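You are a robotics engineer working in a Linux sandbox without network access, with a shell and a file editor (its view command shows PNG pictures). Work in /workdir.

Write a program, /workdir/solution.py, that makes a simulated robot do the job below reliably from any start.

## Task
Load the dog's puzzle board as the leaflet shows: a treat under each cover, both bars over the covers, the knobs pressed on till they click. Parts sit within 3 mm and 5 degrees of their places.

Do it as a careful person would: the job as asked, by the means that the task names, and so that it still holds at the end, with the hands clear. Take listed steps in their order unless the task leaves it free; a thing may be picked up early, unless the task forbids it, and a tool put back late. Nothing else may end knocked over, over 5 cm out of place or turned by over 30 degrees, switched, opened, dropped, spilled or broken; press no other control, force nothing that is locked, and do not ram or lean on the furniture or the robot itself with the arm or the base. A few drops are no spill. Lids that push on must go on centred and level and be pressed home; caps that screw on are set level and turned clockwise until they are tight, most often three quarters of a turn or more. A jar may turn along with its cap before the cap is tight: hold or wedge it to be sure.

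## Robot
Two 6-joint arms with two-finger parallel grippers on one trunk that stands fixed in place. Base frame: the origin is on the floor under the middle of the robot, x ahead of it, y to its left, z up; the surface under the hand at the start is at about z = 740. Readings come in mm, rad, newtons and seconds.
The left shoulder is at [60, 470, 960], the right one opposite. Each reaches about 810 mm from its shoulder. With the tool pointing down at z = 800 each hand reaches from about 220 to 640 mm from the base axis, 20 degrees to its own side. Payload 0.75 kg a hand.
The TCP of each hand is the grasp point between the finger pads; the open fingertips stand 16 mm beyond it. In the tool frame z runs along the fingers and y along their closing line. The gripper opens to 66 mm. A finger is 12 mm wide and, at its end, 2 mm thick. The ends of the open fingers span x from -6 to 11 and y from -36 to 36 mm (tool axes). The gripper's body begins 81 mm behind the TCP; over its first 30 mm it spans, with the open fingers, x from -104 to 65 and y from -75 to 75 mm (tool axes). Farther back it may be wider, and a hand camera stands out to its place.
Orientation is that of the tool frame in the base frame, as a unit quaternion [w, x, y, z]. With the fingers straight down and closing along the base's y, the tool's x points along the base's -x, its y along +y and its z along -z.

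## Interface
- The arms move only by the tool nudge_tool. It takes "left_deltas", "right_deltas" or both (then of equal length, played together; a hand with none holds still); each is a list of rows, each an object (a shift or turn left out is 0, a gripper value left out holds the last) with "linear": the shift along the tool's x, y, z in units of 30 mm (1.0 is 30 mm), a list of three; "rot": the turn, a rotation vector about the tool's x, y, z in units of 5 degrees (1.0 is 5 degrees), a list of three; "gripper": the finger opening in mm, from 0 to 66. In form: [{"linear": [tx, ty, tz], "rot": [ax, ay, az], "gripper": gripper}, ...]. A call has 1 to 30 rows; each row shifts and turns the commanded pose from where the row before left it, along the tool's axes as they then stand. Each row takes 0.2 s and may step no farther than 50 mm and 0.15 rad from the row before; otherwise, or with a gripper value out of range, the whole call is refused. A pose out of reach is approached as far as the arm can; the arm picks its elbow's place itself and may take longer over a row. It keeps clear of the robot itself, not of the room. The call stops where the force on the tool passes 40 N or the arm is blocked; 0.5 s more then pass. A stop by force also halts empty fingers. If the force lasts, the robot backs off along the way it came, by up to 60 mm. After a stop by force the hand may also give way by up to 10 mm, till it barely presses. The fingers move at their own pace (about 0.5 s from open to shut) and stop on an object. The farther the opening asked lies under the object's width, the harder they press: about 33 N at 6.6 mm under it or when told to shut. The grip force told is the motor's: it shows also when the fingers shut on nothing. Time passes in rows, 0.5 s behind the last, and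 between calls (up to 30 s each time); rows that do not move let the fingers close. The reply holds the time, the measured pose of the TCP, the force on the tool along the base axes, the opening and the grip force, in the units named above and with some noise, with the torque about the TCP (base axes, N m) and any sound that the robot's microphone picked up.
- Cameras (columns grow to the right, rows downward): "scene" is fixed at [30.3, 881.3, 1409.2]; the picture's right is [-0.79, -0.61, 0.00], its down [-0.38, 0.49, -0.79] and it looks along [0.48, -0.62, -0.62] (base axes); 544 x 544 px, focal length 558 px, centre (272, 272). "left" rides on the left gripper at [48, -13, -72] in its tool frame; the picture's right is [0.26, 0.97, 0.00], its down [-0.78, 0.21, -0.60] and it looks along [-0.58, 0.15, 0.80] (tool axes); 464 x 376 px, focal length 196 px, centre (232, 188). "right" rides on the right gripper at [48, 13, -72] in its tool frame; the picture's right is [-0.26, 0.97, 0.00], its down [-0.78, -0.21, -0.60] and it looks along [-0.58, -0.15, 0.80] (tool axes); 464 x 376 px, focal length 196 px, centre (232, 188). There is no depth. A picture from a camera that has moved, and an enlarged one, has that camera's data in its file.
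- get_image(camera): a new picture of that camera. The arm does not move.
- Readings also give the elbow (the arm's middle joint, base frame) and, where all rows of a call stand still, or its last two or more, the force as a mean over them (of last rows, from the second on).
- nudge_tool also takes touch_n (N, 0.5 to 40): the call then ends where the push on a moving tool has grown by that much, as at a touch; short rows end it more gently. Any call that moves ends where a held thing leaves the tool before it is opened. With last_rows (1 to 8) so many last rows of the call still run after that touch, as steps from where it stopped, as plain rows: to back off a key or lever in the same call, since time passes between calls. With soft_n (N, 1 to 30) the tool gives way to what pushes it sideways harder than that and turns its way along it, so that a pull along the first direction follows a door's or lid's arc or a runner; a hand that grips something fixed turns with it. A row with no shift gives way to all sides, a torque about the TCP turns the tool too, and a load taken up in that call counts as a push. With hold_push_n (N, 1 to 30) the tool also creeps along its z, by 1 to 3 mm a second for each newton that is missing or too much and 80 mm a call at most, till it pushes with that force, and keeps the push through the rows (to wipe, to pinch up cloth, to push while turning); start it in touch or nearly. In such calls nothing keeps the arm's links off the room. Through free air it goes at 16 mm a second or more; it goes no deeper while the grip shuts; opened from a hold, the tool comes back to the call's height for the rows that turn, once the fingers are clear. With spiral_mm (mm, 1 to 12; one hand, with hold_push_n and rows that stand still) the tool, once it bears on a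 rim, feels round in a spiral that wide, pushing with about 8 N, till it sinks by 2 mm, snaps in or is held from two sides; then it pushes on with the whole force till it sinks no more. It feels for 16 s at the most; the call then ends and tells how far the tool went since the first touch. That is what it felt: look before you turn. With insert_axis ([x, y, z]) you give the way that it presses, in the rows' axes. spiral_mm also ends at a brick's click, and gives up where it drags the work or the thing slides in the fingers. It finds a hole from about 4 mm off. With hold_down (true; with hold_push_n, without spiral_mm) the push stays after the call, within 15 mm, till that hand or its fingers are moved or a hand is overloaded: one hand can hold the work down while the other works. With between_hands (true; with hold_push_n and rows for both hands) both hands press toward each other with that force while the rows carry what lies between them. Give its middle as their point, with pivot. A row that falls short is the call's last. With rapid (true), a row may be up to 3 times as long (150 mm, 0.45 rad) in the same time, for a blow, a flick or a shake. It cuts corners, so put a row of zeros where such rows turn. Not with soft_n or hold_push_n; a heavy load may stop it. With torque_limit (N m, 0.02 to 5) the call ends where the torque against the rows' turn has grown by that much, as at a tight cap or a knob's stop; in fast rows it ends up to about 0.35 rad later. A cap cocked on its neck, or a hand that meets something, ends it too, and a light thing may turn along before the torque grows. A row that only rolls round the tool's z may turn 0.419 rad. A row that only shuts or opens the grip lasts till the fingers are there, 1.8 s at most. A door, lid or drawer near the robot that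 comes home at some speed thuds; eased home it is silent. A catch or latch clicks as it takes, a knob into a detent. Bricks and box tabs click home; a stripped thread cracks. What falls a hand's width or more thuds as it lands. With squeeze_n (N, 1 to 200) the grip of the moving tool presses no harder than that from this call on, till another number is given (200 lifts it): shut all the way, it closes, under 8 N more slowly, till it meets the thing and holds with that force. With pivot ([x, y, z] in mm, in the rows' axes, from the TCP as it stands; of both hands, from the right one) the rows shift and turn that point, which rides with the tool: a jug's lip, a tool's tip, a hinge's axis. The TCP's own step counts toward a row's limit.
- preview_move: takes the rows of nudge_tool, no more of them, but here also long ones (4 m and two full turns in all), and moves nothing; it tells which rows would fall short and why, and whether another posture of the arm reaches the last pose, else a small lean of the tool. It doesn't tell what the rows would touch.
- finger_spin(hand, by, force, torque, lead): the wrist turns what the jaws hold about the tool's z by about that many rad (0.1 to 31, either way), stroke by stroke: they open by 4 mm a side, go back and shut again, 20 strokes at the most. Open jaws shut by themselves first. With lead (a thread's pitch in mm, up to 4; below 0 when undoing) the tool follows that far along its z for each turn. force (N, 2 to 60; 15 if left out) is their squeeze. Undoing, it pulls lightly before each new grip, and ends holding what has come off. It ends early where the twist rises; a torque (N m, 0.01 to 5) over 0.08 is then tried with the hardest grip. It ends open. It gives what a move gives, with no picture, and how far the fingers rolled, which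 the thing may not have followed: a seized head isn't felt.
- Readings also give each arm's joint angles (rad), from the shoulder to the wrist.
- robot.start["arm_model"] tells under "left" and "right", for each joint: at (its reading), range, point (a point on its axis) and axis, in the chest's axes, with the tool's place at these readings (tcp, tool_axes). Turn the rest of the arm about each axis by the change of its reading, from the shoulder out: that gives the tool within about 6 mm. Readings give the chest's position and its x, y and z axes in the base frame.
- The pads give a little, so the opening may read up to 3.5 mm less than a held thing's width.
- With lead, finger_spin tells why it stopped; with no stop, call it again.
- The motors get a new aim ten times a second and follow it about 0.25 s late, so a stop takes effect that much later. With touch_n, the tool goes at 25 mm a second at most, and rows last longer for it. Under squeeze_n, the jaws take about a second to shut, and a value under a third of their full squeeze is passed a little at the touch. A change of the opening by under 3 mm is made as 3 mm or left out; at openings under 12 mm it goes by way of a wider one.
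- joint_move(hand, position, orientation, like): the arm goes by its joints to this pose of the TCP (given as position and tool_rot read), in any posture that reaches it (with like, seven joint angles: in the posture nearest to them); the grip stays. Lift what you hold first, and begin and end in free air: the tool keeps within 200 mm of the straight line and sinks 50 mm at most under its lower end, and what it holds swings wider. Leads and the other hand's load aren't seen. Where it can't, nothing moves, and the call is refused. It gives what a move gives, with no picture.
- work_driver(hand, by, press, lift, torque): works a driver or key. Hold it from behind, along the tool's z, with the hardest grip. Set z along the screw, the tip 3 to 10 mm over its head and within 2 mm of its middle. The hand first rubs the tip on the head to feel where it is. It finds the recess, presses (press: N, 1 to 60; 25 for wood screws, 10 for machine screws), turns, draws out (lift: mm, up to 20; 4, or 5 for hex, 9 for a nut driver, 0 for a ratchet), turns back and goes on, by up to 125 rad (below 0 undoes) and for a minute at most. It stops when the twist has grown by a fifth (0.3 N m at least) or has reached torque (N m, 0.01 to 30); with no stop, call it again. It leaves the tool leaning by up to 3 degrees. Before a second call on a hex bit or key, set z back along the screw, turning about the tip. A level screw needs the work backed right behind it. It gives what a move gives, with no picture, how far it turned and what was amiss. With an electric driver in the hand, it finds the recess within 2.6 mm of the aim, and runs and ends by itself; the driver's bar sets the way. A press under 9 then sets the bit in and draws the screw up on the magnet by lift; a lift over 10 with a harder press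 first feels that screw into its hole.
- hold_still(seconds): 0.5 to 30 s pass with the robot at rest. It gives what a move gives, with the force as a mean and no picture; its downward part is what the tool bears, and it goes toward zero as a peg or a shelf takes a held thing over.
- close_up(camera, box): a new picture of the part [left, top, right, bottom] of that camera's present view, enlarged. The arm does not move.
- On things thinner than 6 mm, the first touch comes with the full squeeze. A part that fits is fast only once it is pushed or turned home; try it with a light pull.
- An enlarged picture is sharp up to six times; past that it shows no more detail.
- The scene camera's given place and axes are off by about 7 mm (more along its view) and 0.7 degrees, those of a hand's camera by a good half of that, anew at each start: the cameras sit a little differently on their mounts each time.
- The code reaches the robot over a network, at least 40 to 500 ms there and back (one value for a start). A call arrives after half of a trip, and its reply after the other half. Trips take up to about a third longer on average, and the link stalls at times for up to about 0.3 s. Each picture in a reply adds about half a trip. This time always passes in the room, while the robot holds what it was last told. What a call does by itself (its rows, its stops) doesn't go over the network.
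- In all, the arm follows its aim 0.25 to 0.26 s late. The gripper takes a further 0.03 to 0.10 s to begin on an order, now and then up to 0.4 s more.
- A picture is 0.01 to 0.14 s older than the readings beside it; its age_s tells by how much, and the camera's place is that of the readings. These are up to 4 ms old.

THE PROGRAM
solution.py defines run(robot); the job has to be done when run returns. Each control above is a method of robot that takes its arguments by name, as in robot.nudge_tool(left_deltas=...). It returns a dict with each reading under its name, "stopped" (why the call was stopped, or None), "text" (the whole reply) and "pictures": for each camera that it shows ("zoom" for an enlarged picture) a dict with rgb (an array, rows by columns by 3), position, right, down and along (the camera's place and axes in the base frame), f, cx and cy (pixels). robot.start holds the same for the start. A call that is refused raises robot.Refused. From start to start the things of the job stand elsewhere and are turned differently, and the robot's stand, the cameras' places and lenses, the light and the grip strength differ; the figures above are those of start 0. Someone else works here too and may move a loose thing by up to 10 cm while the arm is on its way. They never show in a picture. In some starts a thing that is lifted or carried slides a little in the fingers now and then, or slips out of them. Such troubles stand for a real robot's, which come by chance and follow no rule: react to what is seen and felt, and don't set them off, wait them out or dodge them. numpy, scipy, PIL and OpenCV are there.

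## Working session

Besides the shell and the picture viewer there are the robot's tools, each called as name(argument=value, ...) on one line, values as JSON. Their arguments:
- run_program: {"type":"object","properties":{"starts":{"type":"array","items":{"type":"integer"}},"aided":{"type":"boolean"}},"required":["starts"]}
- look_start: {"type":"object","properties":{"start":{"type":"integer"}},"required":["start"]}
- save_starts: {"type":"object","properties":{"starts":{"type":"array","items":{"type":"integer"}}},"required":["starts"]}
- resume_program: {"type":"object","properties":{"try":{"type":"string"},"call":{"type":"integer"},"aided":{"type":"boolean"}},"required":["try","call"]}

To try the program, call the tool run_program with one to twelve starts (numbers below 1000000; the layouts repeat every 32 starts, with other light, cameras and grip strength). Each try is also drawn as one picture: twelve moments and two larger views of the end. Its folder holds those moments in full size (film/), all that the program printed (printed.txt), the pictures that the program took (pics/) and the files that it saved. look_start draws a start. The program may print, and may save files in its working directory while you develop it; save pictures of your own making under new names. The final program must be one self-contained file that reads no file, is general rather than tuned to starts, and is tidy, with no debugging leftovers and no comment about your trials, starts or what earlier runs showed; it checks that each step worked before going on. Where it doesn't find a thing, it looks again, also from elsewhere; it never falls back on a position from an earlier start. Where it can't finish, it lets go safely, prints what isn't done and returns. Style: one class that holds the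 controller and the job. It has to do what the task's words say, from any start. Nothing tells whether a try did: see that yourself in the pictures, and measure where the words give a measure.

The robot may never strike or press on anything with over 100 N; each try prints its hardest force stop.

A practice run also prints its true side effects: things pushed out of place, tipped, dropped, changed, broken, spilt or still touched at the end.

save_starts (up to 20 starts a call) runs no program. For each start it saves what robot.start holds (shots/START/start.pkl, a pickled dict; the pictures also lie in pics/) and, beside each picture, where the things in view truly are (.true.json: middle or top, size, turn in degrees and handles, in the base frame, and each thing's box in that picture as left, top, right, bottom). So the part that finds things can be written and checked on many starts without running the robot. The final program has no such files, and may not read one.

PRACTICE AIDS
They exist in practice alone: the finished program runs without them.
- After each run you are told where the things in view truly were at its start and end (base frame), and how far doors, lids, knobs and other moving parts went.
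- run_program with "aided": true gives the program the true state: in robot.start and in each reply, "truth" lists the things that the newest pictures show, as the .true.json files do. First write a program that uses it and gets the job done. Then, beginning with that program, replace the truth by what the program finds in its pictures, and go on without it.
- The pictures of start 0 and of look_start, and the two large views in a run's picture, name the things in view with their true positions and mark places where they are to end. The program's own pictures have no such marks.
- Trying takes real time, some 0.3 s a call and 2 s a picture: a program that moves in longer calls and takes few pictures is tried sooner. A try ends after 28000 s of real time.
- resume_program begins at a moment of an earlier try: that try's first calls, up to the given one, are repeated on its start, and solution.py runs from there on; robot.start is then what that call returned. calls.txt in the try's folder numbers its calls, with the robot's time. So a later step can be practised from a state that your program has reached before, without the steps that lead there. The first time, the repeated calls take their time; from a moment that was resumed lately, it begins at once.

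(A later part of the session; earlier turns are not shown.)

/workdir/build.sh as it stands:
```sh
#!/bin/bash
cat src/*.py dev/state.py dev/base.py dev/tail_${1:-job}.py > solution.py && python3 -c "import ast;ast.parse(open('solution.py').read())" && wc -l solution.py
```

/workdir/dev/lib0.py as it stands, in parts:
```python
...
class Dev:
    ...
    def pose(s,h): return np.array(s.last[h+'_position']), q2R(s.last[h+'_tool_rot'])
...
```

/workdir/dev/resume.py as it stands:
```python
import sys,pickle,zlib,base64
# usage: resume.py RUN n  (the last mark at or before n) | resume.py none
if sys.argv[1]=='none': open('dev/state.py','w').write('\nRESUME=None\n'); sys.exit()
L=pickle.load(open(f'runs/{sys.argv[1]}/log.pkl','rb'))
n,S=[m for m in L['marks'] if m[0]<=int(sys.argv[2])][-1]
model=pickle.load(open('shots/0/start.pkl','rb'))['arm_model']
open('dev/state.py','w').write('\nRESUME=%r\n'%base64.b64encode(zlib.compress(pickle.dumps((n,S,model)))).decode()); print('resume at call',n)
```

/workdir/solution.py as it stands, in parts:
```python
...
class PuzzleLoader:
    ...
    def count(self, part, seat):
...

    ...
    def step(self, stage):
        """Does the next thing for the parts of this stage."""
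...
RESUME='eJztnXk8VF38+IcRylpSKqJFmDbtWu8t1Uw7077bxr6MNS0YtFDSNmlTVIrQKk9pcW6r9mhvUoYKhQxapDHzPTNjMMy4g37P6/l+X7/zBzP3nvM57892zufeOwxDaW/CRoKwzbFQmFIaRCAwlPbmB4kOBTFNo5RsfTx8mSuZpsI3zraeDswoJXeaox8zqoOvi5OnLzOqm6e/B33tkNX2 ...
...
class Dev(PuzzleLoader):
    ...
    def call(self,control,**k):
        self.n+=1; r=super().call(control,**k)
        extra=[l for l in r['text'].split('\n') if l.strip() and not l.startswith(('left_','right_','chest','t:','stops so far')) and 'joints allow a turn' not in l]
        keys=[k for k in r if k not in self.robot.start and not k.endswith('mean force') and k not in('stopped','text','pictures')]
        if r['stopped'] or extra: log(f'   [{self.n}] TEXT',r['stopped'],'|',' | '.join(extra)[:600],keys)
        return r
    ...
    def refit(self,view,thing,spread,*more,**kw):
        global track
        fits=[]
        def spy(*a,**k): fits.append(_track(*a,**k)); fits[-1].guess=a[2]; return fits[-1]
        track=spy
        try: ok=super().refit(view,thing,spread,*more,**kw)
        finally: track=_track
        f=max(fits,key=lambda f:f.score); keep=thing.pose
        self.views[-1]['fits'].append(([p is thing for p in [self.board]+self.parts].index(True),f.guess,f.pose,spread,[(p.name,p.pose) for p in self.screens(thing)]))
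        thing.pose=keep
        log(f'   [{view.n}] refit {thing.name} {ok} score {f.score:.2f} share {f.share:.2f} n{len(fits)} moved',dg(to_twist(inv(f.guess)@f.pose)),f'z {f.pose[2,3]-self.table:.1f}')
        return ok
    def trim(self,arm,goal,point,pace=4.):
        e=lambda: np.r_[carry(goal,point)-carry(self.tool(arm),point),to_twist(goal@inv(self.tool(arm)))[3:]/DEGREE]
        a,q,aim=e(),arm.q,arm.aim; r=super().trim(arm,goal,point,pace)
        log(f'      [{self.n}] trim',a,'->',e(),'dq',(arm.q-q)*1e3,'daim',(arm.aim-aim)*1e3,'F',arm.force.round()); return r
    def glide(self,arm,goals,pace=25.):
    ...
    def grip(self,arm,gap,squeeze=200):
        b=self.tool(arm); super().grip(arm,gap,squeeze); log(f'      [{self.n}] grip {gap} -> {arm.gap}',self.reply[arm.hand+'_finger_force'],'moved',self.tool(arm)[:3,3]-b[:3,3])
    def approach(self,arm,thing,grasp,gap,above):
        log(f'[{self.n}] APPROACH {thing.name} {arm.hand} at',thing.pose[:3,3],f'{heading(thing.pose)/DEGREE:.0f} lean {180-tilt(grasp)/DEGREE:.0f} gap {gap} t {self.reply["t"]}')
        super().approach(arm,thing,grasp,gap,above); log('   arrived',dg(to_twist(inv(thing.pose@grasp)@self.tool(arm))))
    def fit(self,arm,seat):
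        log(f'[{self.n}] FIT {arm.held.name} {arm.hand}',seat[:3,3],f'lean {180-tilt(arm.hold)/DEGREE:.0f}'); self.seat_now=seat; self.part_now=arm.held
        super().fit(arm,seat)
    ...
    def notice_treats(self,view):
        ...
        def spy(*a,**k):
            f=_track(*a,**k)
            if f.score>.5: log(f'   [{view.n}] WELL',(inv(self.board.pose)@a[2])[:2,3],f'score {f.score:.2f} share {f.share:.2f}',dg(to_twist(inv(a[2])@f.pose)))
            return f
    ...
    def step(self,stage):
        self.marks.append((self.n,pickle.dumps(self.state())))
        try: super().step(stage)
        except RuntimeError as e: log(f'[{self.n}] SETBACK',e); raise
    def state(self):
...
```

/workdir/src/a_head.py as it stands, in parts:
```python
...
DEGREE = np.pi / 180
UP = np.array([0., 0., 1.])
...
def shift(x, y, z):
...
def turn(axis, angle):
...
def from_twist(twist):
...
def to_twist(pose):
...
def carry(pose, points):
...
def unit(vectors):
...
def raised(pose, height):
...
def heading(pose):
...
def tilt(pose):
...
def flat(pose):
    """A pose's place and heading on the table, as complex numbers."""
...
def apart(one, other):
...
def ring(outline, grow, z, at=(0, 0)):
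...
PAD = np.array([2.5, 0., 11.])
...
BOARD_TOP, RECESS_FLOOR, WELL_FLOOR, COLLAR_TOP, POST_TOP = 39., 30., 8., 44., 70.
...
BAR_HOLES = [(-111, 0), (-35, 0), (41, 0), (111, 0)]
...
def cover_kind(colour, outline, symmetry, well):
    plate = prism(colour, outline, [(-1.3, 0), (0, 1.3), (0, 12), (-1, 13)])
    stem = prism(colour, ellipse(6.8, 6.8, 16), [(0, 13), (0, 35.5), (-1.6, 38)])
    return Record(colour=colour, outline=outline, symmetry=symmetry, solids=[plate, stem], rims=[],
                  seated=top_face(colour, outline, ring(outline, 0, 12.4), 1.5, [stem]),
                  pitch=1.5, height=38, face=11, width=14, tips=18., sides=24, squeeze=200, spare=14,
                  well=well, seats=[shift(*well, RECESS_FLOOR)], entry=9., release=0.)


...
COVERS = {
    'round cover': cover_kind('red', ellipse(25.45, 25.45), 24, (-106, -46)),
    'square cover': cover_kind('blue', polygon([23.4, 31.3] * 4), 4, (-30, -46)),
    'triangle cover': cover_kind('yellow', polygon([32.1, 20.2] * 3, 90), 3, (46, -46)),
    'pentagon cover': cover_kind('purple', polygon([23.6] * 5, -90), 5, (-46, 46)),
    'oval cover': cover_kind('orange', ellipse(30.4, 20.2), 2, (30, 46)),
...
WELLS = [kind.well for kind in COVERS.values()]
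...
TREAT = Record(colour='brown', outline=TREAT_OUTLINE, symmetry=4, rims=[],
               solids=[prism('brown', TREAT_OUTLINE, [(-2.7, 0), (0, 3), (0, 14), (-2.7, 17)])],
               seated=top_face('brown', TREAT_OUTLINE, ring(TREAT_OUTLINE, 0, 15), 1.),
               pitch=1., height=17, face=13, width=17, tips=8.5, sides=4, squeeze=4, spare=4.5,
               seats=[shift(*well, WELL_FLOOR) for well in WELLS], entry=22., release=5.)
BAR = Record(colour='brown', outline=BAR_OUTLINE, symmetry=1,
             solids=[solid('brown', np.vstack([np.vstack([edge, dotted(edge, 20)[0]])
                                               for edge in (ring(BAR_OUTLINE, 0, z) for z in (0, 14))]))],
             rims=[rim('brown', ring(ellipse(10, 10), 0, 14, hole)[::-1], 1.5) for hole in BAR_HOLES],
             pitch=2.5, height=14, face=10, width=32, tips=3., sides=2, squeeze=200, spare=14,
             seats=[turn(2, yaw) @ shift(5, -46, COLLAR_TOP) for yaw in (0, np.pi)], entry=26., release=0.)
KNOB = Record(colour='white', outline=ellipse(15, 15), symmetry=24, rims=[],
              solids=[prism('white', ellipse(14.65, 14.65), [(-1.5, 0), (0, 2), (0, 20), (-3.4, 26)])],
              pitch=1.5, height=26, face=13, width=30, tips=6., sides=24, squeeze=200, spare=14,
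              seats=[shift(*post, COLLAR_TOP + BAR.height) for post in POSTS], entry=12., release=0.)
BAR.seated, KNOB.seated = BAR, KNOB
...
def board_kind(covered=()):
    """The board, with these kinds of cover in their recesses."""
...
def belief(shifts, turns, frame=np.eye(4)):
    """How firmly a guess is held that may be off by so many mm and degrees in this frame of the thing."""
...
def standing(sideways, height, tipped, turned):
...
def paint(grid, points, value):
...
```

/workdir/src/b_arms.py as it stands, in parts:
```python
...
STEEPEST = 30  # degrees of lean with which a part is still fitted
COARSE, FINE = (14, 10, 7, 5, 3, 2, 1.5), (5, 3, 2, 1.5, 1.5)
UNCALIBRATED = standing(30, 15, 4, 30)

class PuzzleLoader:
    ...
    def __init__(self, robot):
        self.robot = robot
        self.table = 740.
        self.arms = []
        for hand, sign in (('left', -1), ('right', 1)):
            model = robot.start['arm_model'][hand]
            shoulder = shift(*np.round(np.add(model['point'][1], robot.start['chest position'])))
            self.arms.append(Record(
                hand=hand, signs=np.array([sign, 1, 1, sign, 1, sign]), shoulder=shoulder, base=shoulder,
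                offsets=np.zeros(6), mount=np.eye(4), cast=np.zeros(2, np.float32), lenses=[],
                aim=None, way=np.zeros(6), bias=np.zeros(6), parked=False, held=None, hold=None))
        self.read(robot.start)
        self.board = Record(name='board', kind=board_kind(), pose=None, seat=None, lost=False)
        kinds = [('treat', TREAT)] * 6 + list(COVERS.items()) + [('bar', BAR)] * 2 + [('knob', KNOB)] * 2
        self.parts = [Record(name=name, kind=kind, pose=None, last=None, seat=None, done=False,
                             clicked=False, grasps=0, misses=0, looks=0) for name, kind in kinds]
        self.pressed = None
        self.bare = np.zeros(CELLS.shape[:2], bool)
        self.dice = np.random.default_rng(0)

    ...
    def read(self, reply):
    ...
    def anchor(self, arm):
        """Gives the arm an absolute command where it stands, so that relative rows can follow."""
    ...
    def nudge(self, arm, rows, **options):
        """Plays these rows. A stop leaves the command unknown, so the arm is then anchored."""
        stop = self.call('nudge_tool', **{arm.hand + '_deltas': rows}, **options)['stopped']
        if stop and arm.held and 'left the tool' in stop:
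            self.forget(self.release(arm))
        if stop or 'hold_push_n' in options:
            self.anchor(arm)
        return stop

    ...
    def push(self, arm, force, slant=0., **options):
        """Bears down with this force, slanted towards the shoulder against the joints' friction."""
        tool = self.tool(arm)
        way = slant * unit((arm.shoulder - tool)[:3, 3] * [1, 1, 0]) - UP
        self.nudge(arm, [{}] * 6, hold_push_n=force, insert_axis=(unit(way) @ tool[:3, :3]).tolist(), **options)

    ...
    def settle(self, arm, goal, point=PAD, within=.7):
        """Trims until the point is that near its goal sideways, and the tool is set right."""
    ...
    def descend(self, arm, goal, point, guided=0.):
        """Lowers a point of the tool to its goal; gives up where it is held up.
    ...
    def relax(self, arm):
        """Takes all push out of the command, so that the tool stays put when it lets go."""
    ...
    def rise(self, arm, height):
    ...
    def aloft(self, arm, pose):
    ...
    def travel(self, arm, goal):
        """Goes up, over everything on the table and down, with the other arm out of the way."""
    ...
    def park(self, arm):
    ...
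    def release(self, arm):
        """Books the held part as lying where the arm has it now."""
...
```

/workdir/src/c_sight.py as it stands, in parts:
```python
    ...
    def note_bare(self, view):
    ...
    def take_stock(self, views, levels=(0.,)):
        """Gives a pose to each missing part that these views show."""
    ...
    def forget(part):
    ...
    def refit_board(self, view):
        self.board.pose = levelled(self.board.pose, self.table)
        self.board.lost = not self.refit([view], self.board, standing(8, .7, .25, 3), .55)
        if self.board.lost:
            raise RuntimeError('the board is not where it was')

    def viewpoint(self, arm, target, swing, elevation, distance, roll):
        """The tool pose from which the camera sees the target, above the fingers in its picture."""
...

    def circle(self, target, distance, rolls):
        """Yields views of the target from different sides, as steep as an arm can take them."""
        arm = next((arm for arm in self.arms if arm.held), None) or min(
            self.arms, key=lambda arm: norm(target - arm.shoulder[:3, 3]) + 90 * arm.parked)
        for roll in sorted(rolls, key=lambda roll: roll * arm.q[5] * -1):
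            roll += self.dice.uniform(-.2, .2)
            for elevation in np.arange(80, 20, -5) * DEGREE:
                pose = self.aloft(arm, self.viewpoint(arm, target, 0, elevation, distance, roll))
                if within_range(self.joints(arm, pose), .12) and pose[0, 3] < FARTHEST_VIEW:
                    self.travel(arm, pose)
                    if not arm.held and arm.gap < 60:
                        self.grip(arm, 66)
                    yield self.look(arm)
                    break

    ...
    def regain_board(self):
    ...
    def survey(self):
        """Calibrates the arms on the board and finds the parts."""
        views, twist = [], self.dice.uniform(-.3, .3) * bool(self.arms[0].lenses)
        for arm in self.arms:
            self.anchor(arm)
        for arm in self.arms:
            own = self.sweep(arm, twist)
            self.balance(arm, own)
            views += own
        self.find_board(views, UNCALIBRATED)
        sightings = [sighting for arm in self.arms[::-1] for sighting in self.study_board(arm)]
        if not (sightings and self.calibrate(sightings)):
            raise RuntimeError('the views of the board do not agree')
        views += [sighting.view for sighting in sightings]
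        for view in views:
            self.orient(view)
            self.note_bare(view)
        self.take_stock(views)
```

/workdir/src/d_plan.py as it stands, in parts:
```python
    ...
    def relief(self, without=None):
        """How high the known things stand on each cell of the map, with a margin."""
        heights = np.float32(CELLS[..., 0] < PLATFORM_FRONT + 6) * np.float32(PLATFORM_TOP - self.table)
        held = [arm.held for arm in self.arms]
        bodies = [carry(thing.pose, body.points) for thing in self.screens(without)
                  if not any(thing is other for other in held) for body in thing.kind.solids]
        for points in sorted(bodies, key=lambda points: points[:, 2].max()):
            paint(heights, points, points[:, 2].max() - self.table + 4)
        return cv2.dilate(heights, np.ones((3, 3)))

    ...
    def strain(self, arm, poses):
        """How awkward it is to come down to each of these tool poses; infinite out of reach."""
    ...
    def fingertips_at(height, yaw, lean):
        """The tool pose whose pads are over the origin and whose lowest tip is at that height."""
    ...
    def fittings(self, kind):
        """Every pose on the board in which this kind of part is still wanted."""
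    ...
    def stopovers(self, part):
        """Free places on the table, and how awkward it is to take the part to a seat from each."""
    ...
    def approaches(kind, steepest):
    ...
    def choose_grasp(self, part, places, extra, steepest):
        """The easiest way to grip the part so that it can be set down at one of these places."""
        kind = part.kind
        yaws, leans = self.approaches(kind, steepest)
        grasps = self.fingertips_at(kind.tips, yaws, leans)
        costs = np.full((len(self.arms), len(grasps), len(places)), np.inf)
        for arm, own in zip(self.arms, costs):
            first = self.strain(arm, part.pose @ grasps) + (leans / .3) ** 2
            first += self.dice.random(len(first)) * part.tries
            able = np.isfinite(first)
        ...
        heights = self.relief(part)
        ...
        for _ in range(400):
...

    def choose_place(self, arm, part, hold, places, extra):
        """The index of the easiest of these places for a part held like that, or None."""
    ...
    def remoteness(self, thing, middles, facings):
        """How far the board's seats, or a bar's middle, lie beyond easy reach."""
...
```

```bash
cd /workdir && cat > src/e_job.py <<'E'
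    # Handling

    def approach(self, arm, thing, grasp, gap, above):
        """Comes down to a thing in two stages, measuring it at each, and ends at the grasp."""
        prior = standing(10, 4, 5, 10) if self.perched(thing) else standing(10, 2, 1, 10)
        self.travel(arm, raised(thing.pose @ grasp, above + 45))
        self.grip(arm, gap)
        for low in (False, True):
            if low:
                self.glide(arm, [raised(thing.pose @ grasp, above)], 12)
            view, before = self.look(arm), thing.pose
            self.note_bare(view)
            if thing is self.board:
                self.refit_board(view)
            elif not self.refit([view], thing, prior):
                self.forget(thing)
                raise RuntimeError(f'the {thing.name} is not where it was')
            if apart(before, thing.pose) > 12:
                raise RuntimeError(f'the {thing.name} has moved')
        goal = thing.pose @ grasp
        self.settle(arm, raised(goal, above - 3), within=3)
        if not self.descend(arm, goal, PAD):
            self.rise(arm, 40)
            raise RuntimeError(f'the fingers were held up at the {thing.name}')

    def perched(self, thing):
        return thing.pose[2, 3] > self.table + 12 or tilt(thing.pose) > 5 * DEGREE

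    @staticmethod
    def holds(arm, kind):
        return kind.width - 5 < arm.gap < kind.width + 3

    def drag(self, thing, holes, tips, slack):
        """Draws a thing nearer with the shut fingertips in a hole; tells whether there was a way."""
        pull = self.choose_drag(thing, holes, tips)
        if pull is None:
            return False
        arm = pull.arm
        self.approach(arm, thing, pull.grasp, 0, thing.kind.face - tips + 10)
        self.glide(arm, [shift(*pull.way + slack * unit(pull.way)) @ thing.pose @ pull.grasp], 5)
        thing.pose = shift(*pull.way) @ thing.pose
        self.relax(arm)
        self.rise(arm, 70)
        return True

    def fetch(self, parts):
        """Picks up the handiest of these parts, for its seat or else for a nearer place."""
        plans = [(self.choose_grasp(part, self.board.pose @ self.fittings(part.kind), 0, STEEPEST), part)
                 for part in parts]
        if not any(plan for plan, _ in plans):
            plans = [(self.choose_grasp(part, *self.stopovers(part), 55), part) for part in parts]
        plans = [(plan, part) for plan, part in plans if plan]
        if not plans:
            for part in parts:
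                if part.kind is BAR and self.drag(part, BAR_HOLES, 4, 4):
                    return self.forget(part)
            self.forget(parts[0])
            raise RuntimeError(f'there is no way to grip the {parts[0].name}')
        plan, part = min(plans, key=lambda pair: pair[0].cost)
        part.grasps, part.misses = part.grasps + 1, 0
        arm, kind = plan.arm, part.kind
        self.approach(arm, part, plan.grasp, plan.gap, kind.height - kind.tips + 10)
        self.grip(arm, 0, kind.squeeze)
        if not self.holds(arm, kind):
            self.grip(arm, plan.gap)
            self.forget(part)
            raise RuntimeError(f'the {part.name} was not gripped')
        pads = plan.grasp @ shift(*PAD)
        off = to_twist(inv(self.tool(arm) @ shift(*PAD)) @ part.pose @ pads)
        arm.held = part
        arm.hold = arm.usual = shift(*PAD) @ from_twist(off * [1, 0, 1, 0, 1, 0]) @ inv(pads)
        self.rise(arm, 50)
        self.gauge(arm, self.look(arm))

    def gauge(self, arm, view):
        """Measures how the part lies in the fingers: as it was, unless a slide fits clearly better."""
        kind, screens, tool = arm.held.kind, self.screens(arm.held), self.tool(arm)
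        pads = inv(arm.usual) @ shift(*PAD)
        firm = track([view], kind, tool @ arm.usual, belief(kind.firmness, (1, 1.5, 2), pads), FINE, screens)
        slid = track([view], kind, tool @ arm.usual, belief((8, .5, 8), (1, 20, 5), pads),
                     COARSE[2 * (kind is TREAT):], screens)
        if slid.score > max(firm.score + .08, .7):
            arm.hold = arm.usual = inv(tool) @ slid.pose
        elif firm.score > .7:
            arm.hold = inv(tool) @ firm.pose

    def deliver(self, arm):
        """Fits what the arm holds, or sets it down where it can be gripped better."""
        part = arm.held
        if part.clicked:
            return self.let_go(arm)
        part.seat = None
        seats = self.fittings(part.kind)
        k = self.choose_place(arm, part, arm.hold, self.board.pose @ seats, 0)
        if k is None or part.misses > 2 or tilt(arm.hold) < np.pi - (STEEPEST + 6) * DEGREE:
            return self.set_down(arm)
        part.misses += 1
        self.fit(arm, seats[k])

    def set_down(self, arm):
        part = arm.held
        places, costs = self.stopovers(part)
        k = self.choose_place(arm, part, arm.hold, places, costs)
        if k is None:
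            raise RuntimeError(f'there is no place for the {part.name}')
        goal = places[k] @ inv(arm.hold)
        self.travel(arm, raised(goal, 15))
        self.descend(arm, raised(goal, -2), arm.hold[:3, 3])
        self.let_go(arm)
        self.forget(part)

    def let_go(self, arm):
        self.relax(arm)
        kind = self.release(arm).kind
        self.grip(arm, kind.width + kind.spare)
        self.rise(arm, 55)

    def fit(self, arm, seat):
        """Lines the part up over its seat by sight, lowers it, feels it in and lets go."""
        part, kind = arm.held, arm.held.kind

        def over(height):
            return raised(self.board.pose @ seat, height) @ inv(arm.hold)

        def height():
            return (self.tool(arm) @ arm.hold - self.board.pose @ seat)[2, 3]

        def measure():
            view = self.look(arm)
            self.gauge(arm, view)
            self.refit([view], self.board, ON_TABLE, .6)

        self.travel(arm, over(kind.entry + 40))
        view = self.look(arm)
        self.gauge(arm, view)
        self.refit_board(view)
        if kind is TREAT and self.notice_treats(view):
            return
        self.glide(arm, [over(kind.entry + 15)], 10)
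        measure()
        point = arm.hold[:3, 3]
        self.descend(arm, over(kind.entry + 4), point)
        self.settle(arm, over(max(height(), kind.entry + 4)), point, .6 if kind is BAR else 1.1)
        part.seat, self.pressed = seat, part if kind is KNOB else None
        self.descend(arm, over(kind.release), point, 0 if kind is TREAT else kind.entry)
        if kind is KNOB or (kind is not TREAT and height() > 2.5):
            self.push(arm, 18 if kind is KNOB else 8, spiral_mm=4)
            measure()
        if height() > kind.release + 6.5 and not part.clicked:
            self.rise(arm, kind.entry + 20)
            raise RuntimeError(f'the {part.name} did not go in')
        if kind is TREAT:
            self.settle(arm, over(height()), point, 1.2)
        self.let_go(arm)
        if kind is TREAT:
            view = self.look(arm)
            self.forget(part)
            self.refit_board(view)
            self.notice_treats(view)

    def press(self, part):
        """Presses a knob home with the shut fingertips."""
        yaws, leans = self.approaches(KNOB, STEEPEST)
        grasps = self.fingertips_at(KNOB.height, yaws, leans)
        costs = np.array([self.strain(arm, part.pose @ grasps) + (leans / .2) ** 2 for arm in self.arms])
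        side, k = np.unravel_index(costs.argmin(), costs.shape)
        arm, self.pressed = self.arms[side], part
        self.travel(arm, raised(part.pose @ grasps[k], 30))
        self.grip(arm, 0)
        self.refit_board(self.look(arm))
        goal = self.board.pose @ part.seat @ grasps[k]
        self.descend(arm, raised(goal, 10), PAD)
        self.settle(arm, raised(goal, 10), within=1.5)
        self.descend(arm, raised(goal, 2), PAD)
        self.push(arm, 30, .4)
        self.rise(arm, 40)

    def book_covers(self):
        self.board.kind = board_kind([part.kind for part in self.parts if part.seat is not None])

    def inspect(self, part):
        """Counts the part as done if views from two sides show it sitting in its seat."""
        kind, seat, views = part.kind, part.seat, []
        self.book_covers()
        for view in self.circle(carry(self.board.pose @ seat, 10 * UP), 230 if kind is BAR else 150, (-.8, .8)):
            before = self.board.pose
            self.refit_board(view)
            for earlier in views:
                earlier.pose = self.board.pose @ inv(before) @ earlier.pose
            views.append(view)
        part.seat, part.pose = None, self.board.pose @ seat
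        self.book_covers()
        seen = views and self.refit(views, part, standing(5, 4, 6, 8), looks=kind.seated)
        off = to_twist(inv(self.board.pose @ seat) @ part.pose)
        faults = np.array([norm(off[:2]), off[2], norm(off[3:5]) / DEGREE, abs(off[5]) / DEGREE])
        if not part.clicked and not (seen and (faults < kind.limits).all()):
            if not seen or kind is BAR:
                self.forget(part)
            raise RuntimeError(f'the {part.name} does not sit right')
        part.seat, part.done = seat, part.clicked or kind is not KNOB
        self.book_covers()
        if not part.done:
            self.press(part)

    # The job

    def draw_board(self):
        """Draws the board nearer by a pull; tells when it is as near as it gets."""
        if self.board.lost:
            self.regain_board()
        self.board.lost = self.drag(self.board, WELLS, 20, 18)
        return not self.board.lost

    def advance(self, stage):
        """Does the next thing for the parts of this stage; tells when they are all done."""
        for arm in self.arms:
            if arm.held and not self.holds(arm, arm.held.kind):
                self.forget(self.release(arm))
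        due = [part for part in stage if not part.done]
        if not due:
            return True
        found = [part for part in due if part.pose is not None]
        if self.board.lost:
            return self.regain_board()
        for arm in self.arms:
            if arm.held:
                return self.deliver(arm)
        for part in due:
            if part.seat is not None:
                return self.inspect(part)
        for part in due + self.parts:
            if part.pose is None and (part.looks < 2 or not found):
                return self.search(part)
        return self.fetch([part for part in found if self.perched(part)] or found)

    def retire(self):
        """Puts down whatever is held and takes both hands out of the way."""
        for arm in self.arms:
            if arm.held and arm.held.clicked:
                self.let_go(arm)
            elif arm.held:
                arm.held.seat = None
                self.set_down(arm)
        for arm in self.arms:
            self.park(arm)
        return True

    @staticmethod
    def persist(turns, step, *arguments):
        """Repeats a step until it tells that its work is done; a setback only costs a turn."""
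        for _ in range(turns):
            try:
                if step(*arguments):
                    return True
            except RuntimeError as setback:
                print(f'Setback: {setback}.')
        return False

    def work(self):
        if self.persist(3, self.survey):
            self.persist(9, self.draw_board)
            for stage in (self.parts[:6], self.parts[6:12], self.parts[12:14], self.parts[14:]):
                if not self.persist(5 * len(stage) + 25, self.advance, stage):
                    break
        self.persist(5, self.retire)
        left = [part.name for part in self.parts if not part.done]
        print(f'Not fitted: {", ".join(left)}.' if left else 'The puzzle board is loaded.')
E
python3 - <<'E'
def edit(p,*pairs):
    s=open(p).read()
    for a,b in pairs:
        assert s.count(a)==1,(p,s.count(a),a); s=s.replace(a,b)
    open(p,'w').write(s)
open('/workdir/dev/edit.py','w').write('''def edit(p,*pairs):
    p='/workdir/'+p; s=open(p).read()
    for a,b in pairs:
        assert s.count(a)==1,(p,s.count(a),a); s=s.replace(a,b)
    open(p,'w').write(s)
''')
edit('/workdir/src/b_arms.py',
('''        if stop and arm.held and 'left the tool' in stop:
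            self.forget(self.release(arm))
        if stop or 'hold_push_n' in options:
            self.anchor(arm)
''','''        slipped = stop and arm.held and 'left the tool' in stop
        if slipped:
            self.forget(self.release(arm))
        if stop or 'hold_push_n' in options:
            self.anchor(arm)
        if slipped:
            raise RuntimeError(f'a part has slipped out of the {arm.hand} hand')
'''),
('[{}] * 6','[{}] * 12'),
('held=None, hold=None))','held=None, hold=None, usual=None))'),
('UNCALIBRATED = standing(30, 15, 4, 30)','UNCALIBRATED, ON_TABLE = standing(30, 15, 4, 30), standing(8, .7, .25, 3)'))
edit('/workdir/src/c_sight.py',
('standing(8, .7, .25, 3)','ON_TABLE'),
('''        self.take_stock(views)

''','''        self.take_stock(views)
        return True

'''),
('sorted(rolls, key=lambda roll: roll * arm.q[5] * -1)','sorted(rolls, reverse=bool(arm.q[5] > 0))'),
('''                pose = self.aloft(arm, self.viewpoint(arm, target, 0, elevation, distance, roll))
''','''                pose = self.aloft(arm, self.viewpoint(arm, target, 0, elevation, height / np.sin(elevation), roll))
'''),
('def circle(self, target, distance, rolls):','def circle(self, target, height, rolls):'))
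edit('/workdir/src/a_head.py',
('entry=9., release=0.)','entry=9., release=0.,\n                  firmness=(1, .7, 1), limits=(2.2, 2.5, 4.5, 4.5 if symmetry < 24 else 360))'),
('entry=22., release=5.)','entry=22., release=5., firmness=(.3, .1, .3))'),
('entry=26., release=0.)','entry=26., release=0.,\n             firmness=(.1, .3, .7), limits=(3.5, 3, 4.5, 3))'),
('entry=12., release=0.)','entry=12., release=0.,\n              firmness=(1, .7, 1), limits=(4, 7, 10, 360))'))
edit('/workdir/src/d_plan.py',
('''        held = [arm.held for arm in self.arms]
        bodies = [carry(thing.pose, body.points) for thing in self.screens(without)
                  if not any(thing is other for other in held) for body in thing.kind.solids]
''','''        things = [thing for thing in self.things(without) if not any(thing is arm.held for arm in self.arms)]
        bodies = [carry(thing.pose, body.points) for thing in things for body in thing.kind.solids]
        if without is not self.board:
            paint(heights, bodies.pop(0), BOARD_TOP + 3)
            for kind in COVERS.values():
                recess = self.board.pose @ kind.seats[0]
                paint(heights, carry(recess, ring(kind.outline, 0, 0)), RECESS_FLOOR + 2)
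'''),
('part.tries','part.grasps'))
E
cat > dev/base.py <<'E'


import pickle, time, traceback
LOG=open('log.txt','w')
def log(*a): print(*a,file=LOG,flush=True)
_track=track
def dg(t): return np.r_[t[:3],t[3:]/DEGREE]
class Spy:
    def __enter__(s):
        global track
        s.fits=[]; s.old=track
        def spy(*a,**k):
            f=s.old(*a,**k); f.guess,f.kind,f.screens=a[2],a[1],a[5] if len(a)>5 else (); s.fits.append(f); return f
        track=spy; return s.fits
    def __exit__(s,*a):
        global track
        track=s.old
class Eye:
    def __init__(s,robot): s.robot=robot; s.truth=None
    def __getattr__(s,k): return getattr(s.robot,k)
    def get_image(s,**k):
        r=s.robot.get_image(**k); s.truth=r.get('truth'); return r
class Dev(PuzzleLoader):
    views=[]; n=0; marks=[]
    def index(self,thing): return [p is thing for p in [self.board]+self.parts].index(True)
    def call(self,control,**k):
        self.n+=1; r=super().call(control,**k)
        extra=[l for l in r['text'].split('\n') if l.strip() and not l.startswith(('left_','right_','chest','t:','stops so far','stopped in','truth')) and 'joints allow a turn' not in l]
        if r['stopped'] or extra: log(f'   [{self.n}] TEXT',(r['stopped'] or '').split(';')[0],'|',' | '.join(extra)[:300])
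        return r
    def look(self,arm):
        self.n+=1; v=super().look(arm); v.n=self.n
        self.views.append(dict(n=self.n,hand=arm.hand,q=v.q,gap=v.gap,focal=v.focal,centre=v.centre,lens=v.lens,t=self.reply['t'],fits=[],truth=self.robot.truth,
            things=[(p.name,p.pose,p.seat) for p in [self.board]+self.parts])); return v
    def calibrate(self,sightings):
        ok=super().calibrate(sightings)
        log('calib',ok,len(sightings),self.table,np.array([norm(s.weight@to_twist(s.camera@inv(self.tool(s.view.arm,s.view.q)@s.view.arm.mount@s.view.lens)@self.board.pose)) for s in sightings]))
        return ok
    def survey(self):
        r=super().survey()
        for p in [self.board]+self.parts: log(p.name,None if p.pose is None else (p.pose[:3,3],round(heading(p.pose)/DEGREE,1)))
        return r
    def note(self,thing,f):
        self.views[-1]['fits'].append((self.index(thing),f.guess,f.pose,None,[(p.name,p.pose) for p in f.screens]))
    def refit(self,views,thing,*more,**kw):
        with Spy() as fits: ok=super().refit(views,thing,*more,**kw)
        f=max(fits,key=lambda f:f.score); self.note(thing,f)
        log(f'   [{views[-1].n}] refit {thing.name} {ok} score {f.score:.2f} share {f.share:.2f} n{len(fits)} moved',dg(to_twist(inv(f.guess)@f.pose)),f'z {f.pose[2,3]-self.table:.1f}')
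        if kw.get('looks'): log('   RESULT',thing.name,dg(to_twist(inv(f.guess)@f.pose)),f'{f.score:.2f}')
        return ok
    def gauge(self,arm,view):
        u=arm.usual
        with Spy() as fits: super().gauge(arm,view)
        off=lambda f: dg(to_twist(shift(*-PAD)@inv(self.tool(arm))@f.pose@inv(u)@shift(*PAD)))
        self.note(arm.held,fits[arm.usual is not u])
        log(f'   [{view.n}] gauge','SLID' if arm.usual is not u else '',arm.held.name,*[f'{f.score:.2f} {off(f)}' for f in fits[:2]])
    def trim(self,arm,goal,point,pace=4.):
        e=lambda: np.r_[carry(goal,point)-carry(self.tool(arm),point),to_twist(goal@inv(self.tool(arm)))[3:]/DEGREE]
        a=e(); super().trim(arm,goal,point,pace)
        log(f'      [{self.n}] trim',a,'->',e(),'F',arm.force.round())
    def glide(self,arm,goals,pace=25.):
        super().glide(arm,goals,pace)
        log(f'      [{self.n}] glide {arm.hand} to',goals[-1][:3,3],'miss',goals[-1][:3,3]-self.tool(arm)[:3,3],'q',arm.q)
    def push(self,arm,force,*a,**k):
        b=self.tool(arm); super().push(arm,force,*a,**k); log(f'   [{self.n}] PUSH {force} moved',self.tool(arm)[:3,3]-b[:3,3],'clicked',self.pressed and self.pressed.clicked)
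    def grip(self,arm,gap,squeeze=200):
        b=self.tool(arm); super().grip(arm,gap,squeeze); log(f'      [{self.n}] grip {gap} -> {arm.gap}',self.reply[arm.hand+'_finger_force'],'moved',self.tool(arm)[:3,3]-b[:3,3])
    def approach(self,arm,thing,grasp,gap,above):
        log(f'[{self.n}] APPROACH {thing.name} {arm.hand} at',thing.pose[:3,3],f'{heading(thing.pose)/DEGREE:.0f} tilt {tilt(thing.pose)/DEGREE:.0f} lean {180-tilt(grasp)/DEGREE:.0f} gap {gap} t {self.reply["t"]}')
        super().approach(arm,thing,grasp,gap,above); log('   arrived',dg(to_twist(inv(thing.pose@grasp)@self.tool(arm))))
    def fit(self,arm,seat):
        log(f'[{self.n}] FIT {arm.held.name} {arm.hand}',seat[:3,3],f'lean {180-tilt(arm.hold)/DEGREE:.0f}')
        super().fit(arm,seat)
    def let_go(self,arm):
        p=arm.held
        if p.seat is not None: log('   letgo',p.name,dg(to_twist(inv(self.board.pose@p.seat)@self.tool(arm)@arm.hold)))
        super().let_go(arm)
    def set_down(self,arm): log(f'[{self.n}] SETDOWN',arm.held.name); super().set_down(arm)
    def search(self,part):
        log(f'[{self.n}] SEARCH',part.name,part.last,part.looks); before=[p.pose is None for p in self.parts]
        super().search(part)
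        for p,b in zip(self.parts,before):
            if b!=(p.pose is None): log('   FOUND' if b else '   FORGOT',p.name,b and (p.pose[:3,3],round(heading(p.pose)/DEGREE),round(tilt(p.pose)/DEGREE)))
    def notice_treats(self,view):
        with Spy() as fits: r=super().notice_treats(view)
        for f in fits:
            if f.score>.7: log(f'   [{view.n}] WELL',(inv(self.board.pose)@f.guess)[:2,3],f'score {f.score:.2f} share {f.share:.2f}',dg(to_twist(inv(f.guess)@f.pose)))
        return r
    def choose_drag(self,thing,holes,tips):
        p=super().choose_drag(thing,holes,tips); log('DRAG',thing.name,thing.pose[:3,3],round(heading(thing.pose)/DEGREE),round(float(self.remoteness(thing,*flat(thing.pose)))),p and (p.grasp[:2,3],p.way)); return p
    def persist(self,turns,step,*arguments):
        def wrapped(*a):
            self.marks.append((self.n,pickle.dumps(self.state())))
            try: return step(*a)
            except RuntimeError as e: log(f'[{self.n}] SETBACK',e); raise
        return super().persist(turns,wrapped,*arguments)
    def state(self):
        P=[self.board]+self.parts
        return dict(arms=[{**vars(a),'held':a.held and self.index(a.held)} for a in self.arms],table=self.table,bare=np.packbits(self.bare),things=[{k:v for k,v in vars(p).items() if k!='kind'} for p in P])
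    def restore(self,S):
        P=[self.board]+self.parts
        for p,t in zip(P,S['things']): vars(p).update(t)
        for a,o in zip(self.arms,S['arms']): vars(a).update(o); a.held=a.held and P[a.held]
        self.table=S['table']; self.bare=np.unpackbits(S['bare'])[:self.bare.size].reshape(self.bare.shape)>0
        self.book_covers()

def begin(robot,cls=None):
    np.set_printoptions(precision=1,suppress=True,linewidth=250,floatmode='fixed')
    if RESUME:
        import base64,zlib
        n,S,model=pickle.loads(zlib.decompress(base64.b64decode(RESUME)))
        robot.start.setdefault('arm_model',model)
    d=(cls or Dev)(Eye(robot))
    if RESUME:
        d.n=n; d.restore(pickle.loads(S)); d.survey=lambda:True
        if any(p.grasps for p in d.parts): d.draw_board=lambda:True
    return d
def end(d): pickle.dump(dict(views=d.views,marks=d.marks,state=d.state()),open('log.pkl','wb'))
E
python3 dev/resume.py none; ./build.sh job; python3 -m pyflakes solution.py 2>&1 | head
```

```text
1520 solution.py
python3.13: No module named pyflakes
```

run_program(starts=[0,1,2,4], aided=true)

```text
start 0: the program ran to its end; ended at 1412 s after 772 calls; force stops 0; side effects: none; picture: runs/021_start0/film.png
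truly, at the start (base frame, mm): puzzle board middle [469.0, 145.0, 775.0], turned -33.0 degrees; dog treat middle [437.0, -296.0, 752.0], turned -51.0 degrees; dog treat middle [463.0, -337.0, 752.0], turned -70.0 degrees; dog treat middle [478.0, -271.0, 752.0], turned -54.0 degrees; dog treat middle [503.0, -311.0, 752.0], turned -43.0 degrees; dog treat middle [518.0, -245.0, 752.0], turned -63.0 degrees; dog treat middle [544.0, -286.0, 752.0], turned -48.0 degrees; round cover middle [653.0, 558.0, 759.0], turned 33.0 degrees; square cover middle [771.0, 435.0, 759.0], turned 139.0 degrees; triangle cover middle [664.0, 383.0, 759.0], turned 167.0 degrees; hexagon cover middle [504.0, 640.0, 759.0], turned -110.0 degrees; oval cover middle [349.0, 434.0, 759.0], turned -105.0 degrees; pentagon cover middle [451.0, 376.0, 759.0], turned 173.0 degrees; lock bar middle [570.0, -80.0, 747.0], turned 10.0 degrees; lock bar middle [533.0, -158.0, 747.0], turned -177.0 degrees; lock knob middle [520.0, 368.0, 753.0], turned -47.0 degrees
truly, at the end (base frame, mm): puzzle board middle [329.0, 21.0, 775.0], turned -100.0 degrees; round cover middle [302.0, 134.0, 789.0], turned -48.0 degrees; square cover middle [288.0, 59.0, 789.0], turned 170.0 degrees; triangle cover middle [272.0, -22.0, 789.0], turned 140.0 degrees; hexagon cover middle [355.0, -92.0, 789.0], turned -160.0 degrees; oval cover middle [369.0, -17.0, 789.0], turned -102.0 degrees; pentagon cover middle [379.0, 56.0, 789.0], turned 116.0 degrees; lock bar middle [374.0, 18.0, 790.0], turned 80.0 degrees; lock bar middle [282.0, 25.0, 790.0], turned -100.0 degrees; lock knob middle [394.0, 127.0, 811.0], turned -72.0 degrees; lock knob middle [263.0, -85.0, 811.0], turned -175.0 degrees; treat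 tray middle [491.0, -291.0, 746.0], turned -58.0 degrees
Setback: the left arm cannot reach there.
Setback: the board is not where it was.
Setback: the board is not to be seen.
Setback: the board is not to be seen.
Setback: the board is not to be seen.
Setback: the right arm cannot reach there.
Setback: the pentagon cover is not where it was.
Setback: the oval cover does not sit right.
The puzzle board is loaded.
cpu 110 t 1411.7 fitted 16

start 1: the program ran to its end; ended at 1445 s after 763 calls; force stops 0; side effects: none; picture: runs/021_start1/film.png
truly, at the start (base frame, mm): puzzle board middle [465.0, 49.0, 775.0], turned -27.0 degrees; dog treat middle [412.0, -367.0, 752.0], turned -84.0 degrees; dog treat middle [411.0, -415.0, 752.0], turned -103.0 degrees; dog treat middle [460.0, -368.0, 752.0], turned -87.0 degrees; dog treat middle [459.0, -416.0, 752.0], turned -76.0 degrees; dog treat middle [508.0, -369.0, 752.0], turned -96.0 degrees; dog treat middle [507.0, -417.0, 752.0], turned -81.0 degrees; round cover middle [614.0, 312.0, 759.0], turned -66.0 degrees; square cover middle [751.0, 341.0, 759.0], turned -109.0 degrees; triangle cover middle [480.0, 269.0, 759.0], turned -99.0 degrees; hexagon cover middle [278.0, 362.0, 759.0], turned -116.0 degrees; oval cover middle [505.0, 489.0, 759.0], turned -9.0 degrees; pentagon cover middle [537.0, 391.0, 759.0], turned 86.0 degrees; lock bar middle [478.0, -154.0, 747.0], turned -7.0 degrees; lock bar middle [546.0, -244.0, 747.0], turned 4.0 degrees; lock knob middle [710.0, 416.0, 753.0], turned 1.0 degrees
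truly, at the end (base frame, mm): puzzle board middle [365.0, 38.0, 775.0], turned -6.0 degrees; round cover middle [255.0, 3.0, 789.0], turned -113.0 degrees; square cover middle [331.0, -4.0, 789.0], turned -95.0 degrees; triangle cover middle [412.0, -16.0, 789.0], turned -126.0 degrees; hexagon cover middle [475.0, 73.0, 789.0], turned 116.0 degrees; oval cover middle [399.0, 81.0, 789.0], turned -8.0 degrees; pentagon cover middle [321.0, 89.0, 789.0], turned 66.0 degrees; lock bar middle [406.0, -132.0, 747.0], turned -19.0 degrees; lock bar middle [365.0, -6.0, 790.0], turned -6.0 degrees; lock knob middle [710.0, 416.0, 753.0], turned 1.0 degrees; lock knob middle [656.0, 470.0, 753.0], turned -112.0 degrees; treat tray middle [460.0, -392.0, 746.0], turned -91.0 degrees
Setback: the oval cover does not sit right.
Setback: the bar is not where it was.
Setback: the fingers were held up at the bar.
Setback: a part has slipped out of the right hand.
Setback: the bar is not where it was.
Setback: the bar is not where it was.
Setback: the bar is not where it was.
Setback: the bar is not where it was.
Setback: the bar is not where it was.
Setback: the bar is not where it was.
Setback: the bar is not where it was.
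Setback: the bar is not where it was.
Setback: the bar is not where it was.
Setback: the bar is not where it was.
Setback: the bar is not where it was.
Not fitted: bar, knob, knob.
cpu 171 t 1445.2 fitted 13

start 2: the program ran to its end; ended at 1541 s after 872 calls; force stops 0; side effects: none; picture: runs/021_start2/film.png
truly, at the start (base frame, mm): puzzle board middle [527.0, -41.0, 775.0], turned 4.0 degrees; dog treat middle [557.0, -343.0, 752.0], turned -89.0 degrees; dog treat middle [552.0, -391.0, 752.0], turned -108.0 degrees; dog treat middle [605.0, -348.0, 752.0], turned -92.0 degrees; dog treat middle [599.0, -396.0, 752.0], turned -81.0 degrees; dog treat middle [652.0, -353.0, 752.0], turned -101.0 degrees; dog treat middle [647.0, -401.0, 752.0], turned -86.0 degrees; round cover middle [555.0, 331.0, 759.0], turned -99.0 degrees; square cover middle [531.0, 500.0, 759.0], turned 94.0 degrees; triangle cover middle [773.0, 379.0, 759.0], turned -8.0 degrees; hexagon cover middle [504.0, 152.0, 759.0], turned -127.0 degrees; oval cover middle [662.0, 400.0, 759.0], turned -143.0 degrees; pentagon cover middle [419.0, 361.0, 759.0], turned 9.0 degrees; lock bar middle [614.0, -204.0, 747.0], turned 4.0 degrees; lock bar middle [768.0, -417.0, 747.0], turned -93.0 degrees; lock knob middle [481.0, 289.0, 753.0], turned -25.0 degrees
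truly, at the end (base frame, mm): puzzle board middle [366.0, 21.0, 775.0], turned -10.0 degrees; round cover middle [253.0, -6.0, 789.0], turned -136.0 degrees; square cover middle [328.0, -19.0, 789.0], turned -10.0 degrees; triangle cover middle [397.0, -34.0, 789.0], turned 110.0 degrees; hexagon cover middle [479.0, 48.0, 789.0], turned -130.0 degrees; oval cover middle [402.0, 61.0, 789.0], turned 172.0 degrees; pentagon cover middle [329.0, 76.0, 789.0], turned -10.0 degrees; lock bar middle [363.0, -23.0, 790.0], turned -10.0 degrees; lock bar middle [721.0, -432.0, 747.0], turned -105.0 degrees; lock knob middle [481.0, 289.0, 753.0], turned -25.0 degrees; lock knob middle [554.0, 264.0, 753.0], turned 156.0 degrees; treat tray middle [602.0, -372.0, 746.0], turned -96.0 degrees
Setback: the round cover did not go in.
Setback: the bar does not sit right.
Setback: the bar is not where it was.
Setback: the fingers were held up at the bar.
Setback: the fingers were held up at the bar.
Setback: the fingers were held up at the bar.
Setback: the fingers were held up at the bar.
Setback: the fingers were held up at the bar.
Setback: the fingers were held up at the bar.
Setback: the fingers were held up at the bar.
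Setback: the fingers were held up at the bar.
Setback: the fingers were held up at the bar.
Setback: the fingers were held up at the bar.
Setback: the fingers were held up at the bar.
Setback: the fingers were held up at the bar.
Setback: the fingers were held up at the bar.
Setback: the fingers were held up at the bar.
Setback: the fingers were held up at the bar.
Setback: the fingers were held up at the bar.
Setback: the fingers were held up at the bar.
Setback: the fingers were held up at the bar.
Setback: there is no way to grip the bar.
Setback: there is no way to grip the bar.
Setback: there is no way to grip the bar.
Not fitted: bar, bar, knob, knob.
cpu 152 t 1541.3 fitted 12

start 4: the program ran to its end; ended at 1591 s after 785 calls; force stops 0; side effects: none; picture: runs/021_start4/film.png
truly, at the start (base frame, mm): puzzle board middle [398.0, -10.0, 775.0], turned 107.0 degrees; dog treat middle [408.0, -413.0, 752.0], turned -86.0 degrees; dog treat middle [406.0, -461.0, 752.0], turned -105.0 degrees; dog treat middle [456.0, -416.0, 752.0], turned -89.0 degrees; dog treat middle [454.0, -464.0, 752.0], turned -78.0 degrees; dog treat middle [504.0, -418.0, 752.0], turned -98.0 degrees; dog treat middle [501.0, -466.0, 752.0], turned -83.0 degrees; round cover middle [517.0, 356.0, 759.0], turned 164.0 degrees; square cover middle [409.0, 376.0, 759.0], turned -67.0 degrees; triangle cover middle [579.0, 221.0, 759.0], turned 39.0 degrees; hexagon cover middle [386.0, 289.0, 759.0], turned -154.0 degrees; oval cover middle [749.0, 312.0, 759.0], turned 103.0 degrees; pentagon cover middle [648.0, 481.0, 759.0], turned -82.0 degrees; lock bar middle [639.0, -83.0, 747.0], turned -108.0 degrees; lock bar middle [394.0, -288.0,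 747.0], turned -177.0 degrees; lock knob middle [592.0, 340.0, 753.0], turned -90.0 degrees
truly, at the end (base frame, mm): puzzle board middle [295.0, 7.0, 775.0], turned 89.0 degrees; round cover middle [339.0, -100.0, 789.0], turned 57.0 degrees; square cover middle [340.0, -25.0, 789.0], turned 179.0 degrees; triangle cover middle [345.0, 56.0, 789.0], turned -31.0 degrees; hexagon cover middle [251.0, 113.0, 789.0], turned 149.0 degrees; oval cover middle [250.0, 38.0, 789.0], turned 91.0 degrees; pentagon cover middle [250.0, -38.0, 789.0], turned -55.0 degrees; lock bar middle [639.0, -83.0, 747.0], turned -108.0 degrees; lock bar middle [249.0, 2.0, 790.0], turned -91.0 degrees; lock knob middle [592.0, 340.0, 753.0], turned -90.0 degrees; lock knob middle [642.0, 89.0, 753.0], turned 6.0 degrees; treat tray middle [455.0, -440.0, 746.0], turned -93.0 degrees
Setback: the pentagon cover did not go in.
Setback: the round cover did not go in.
Setback: the oval cover did not go in.
Setback: the oval cover does not sit right.
Setback: the oval cover did not go in.
Setback: the oval cover did not go in.
Setback: the oval cover did not go in.
Setback: the bar is not where it was.
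Setback: the bar is not where it was.
Setback: the bar is not where it was.
Setback: the bar is not where it was.
Setback: the bar is not where it was.
Setback: the bar is not where it was.
Setback: the bar is not where it was.
Setback: the bar is not where it was.
Setback: the bar is not where it was.
Setback: the bar is not where it was.
Setback: the bar is not where it was.
Setback: the bar is not where it was.
Setback: the bar is not where it was.
Setback: the bar is not where it was.
Setback: the bar is not where it was.
Setback: the bar is not where it was.
Not fitted: bar, knob, knob.
cpu 166 t 1591.3 fitted 13
```

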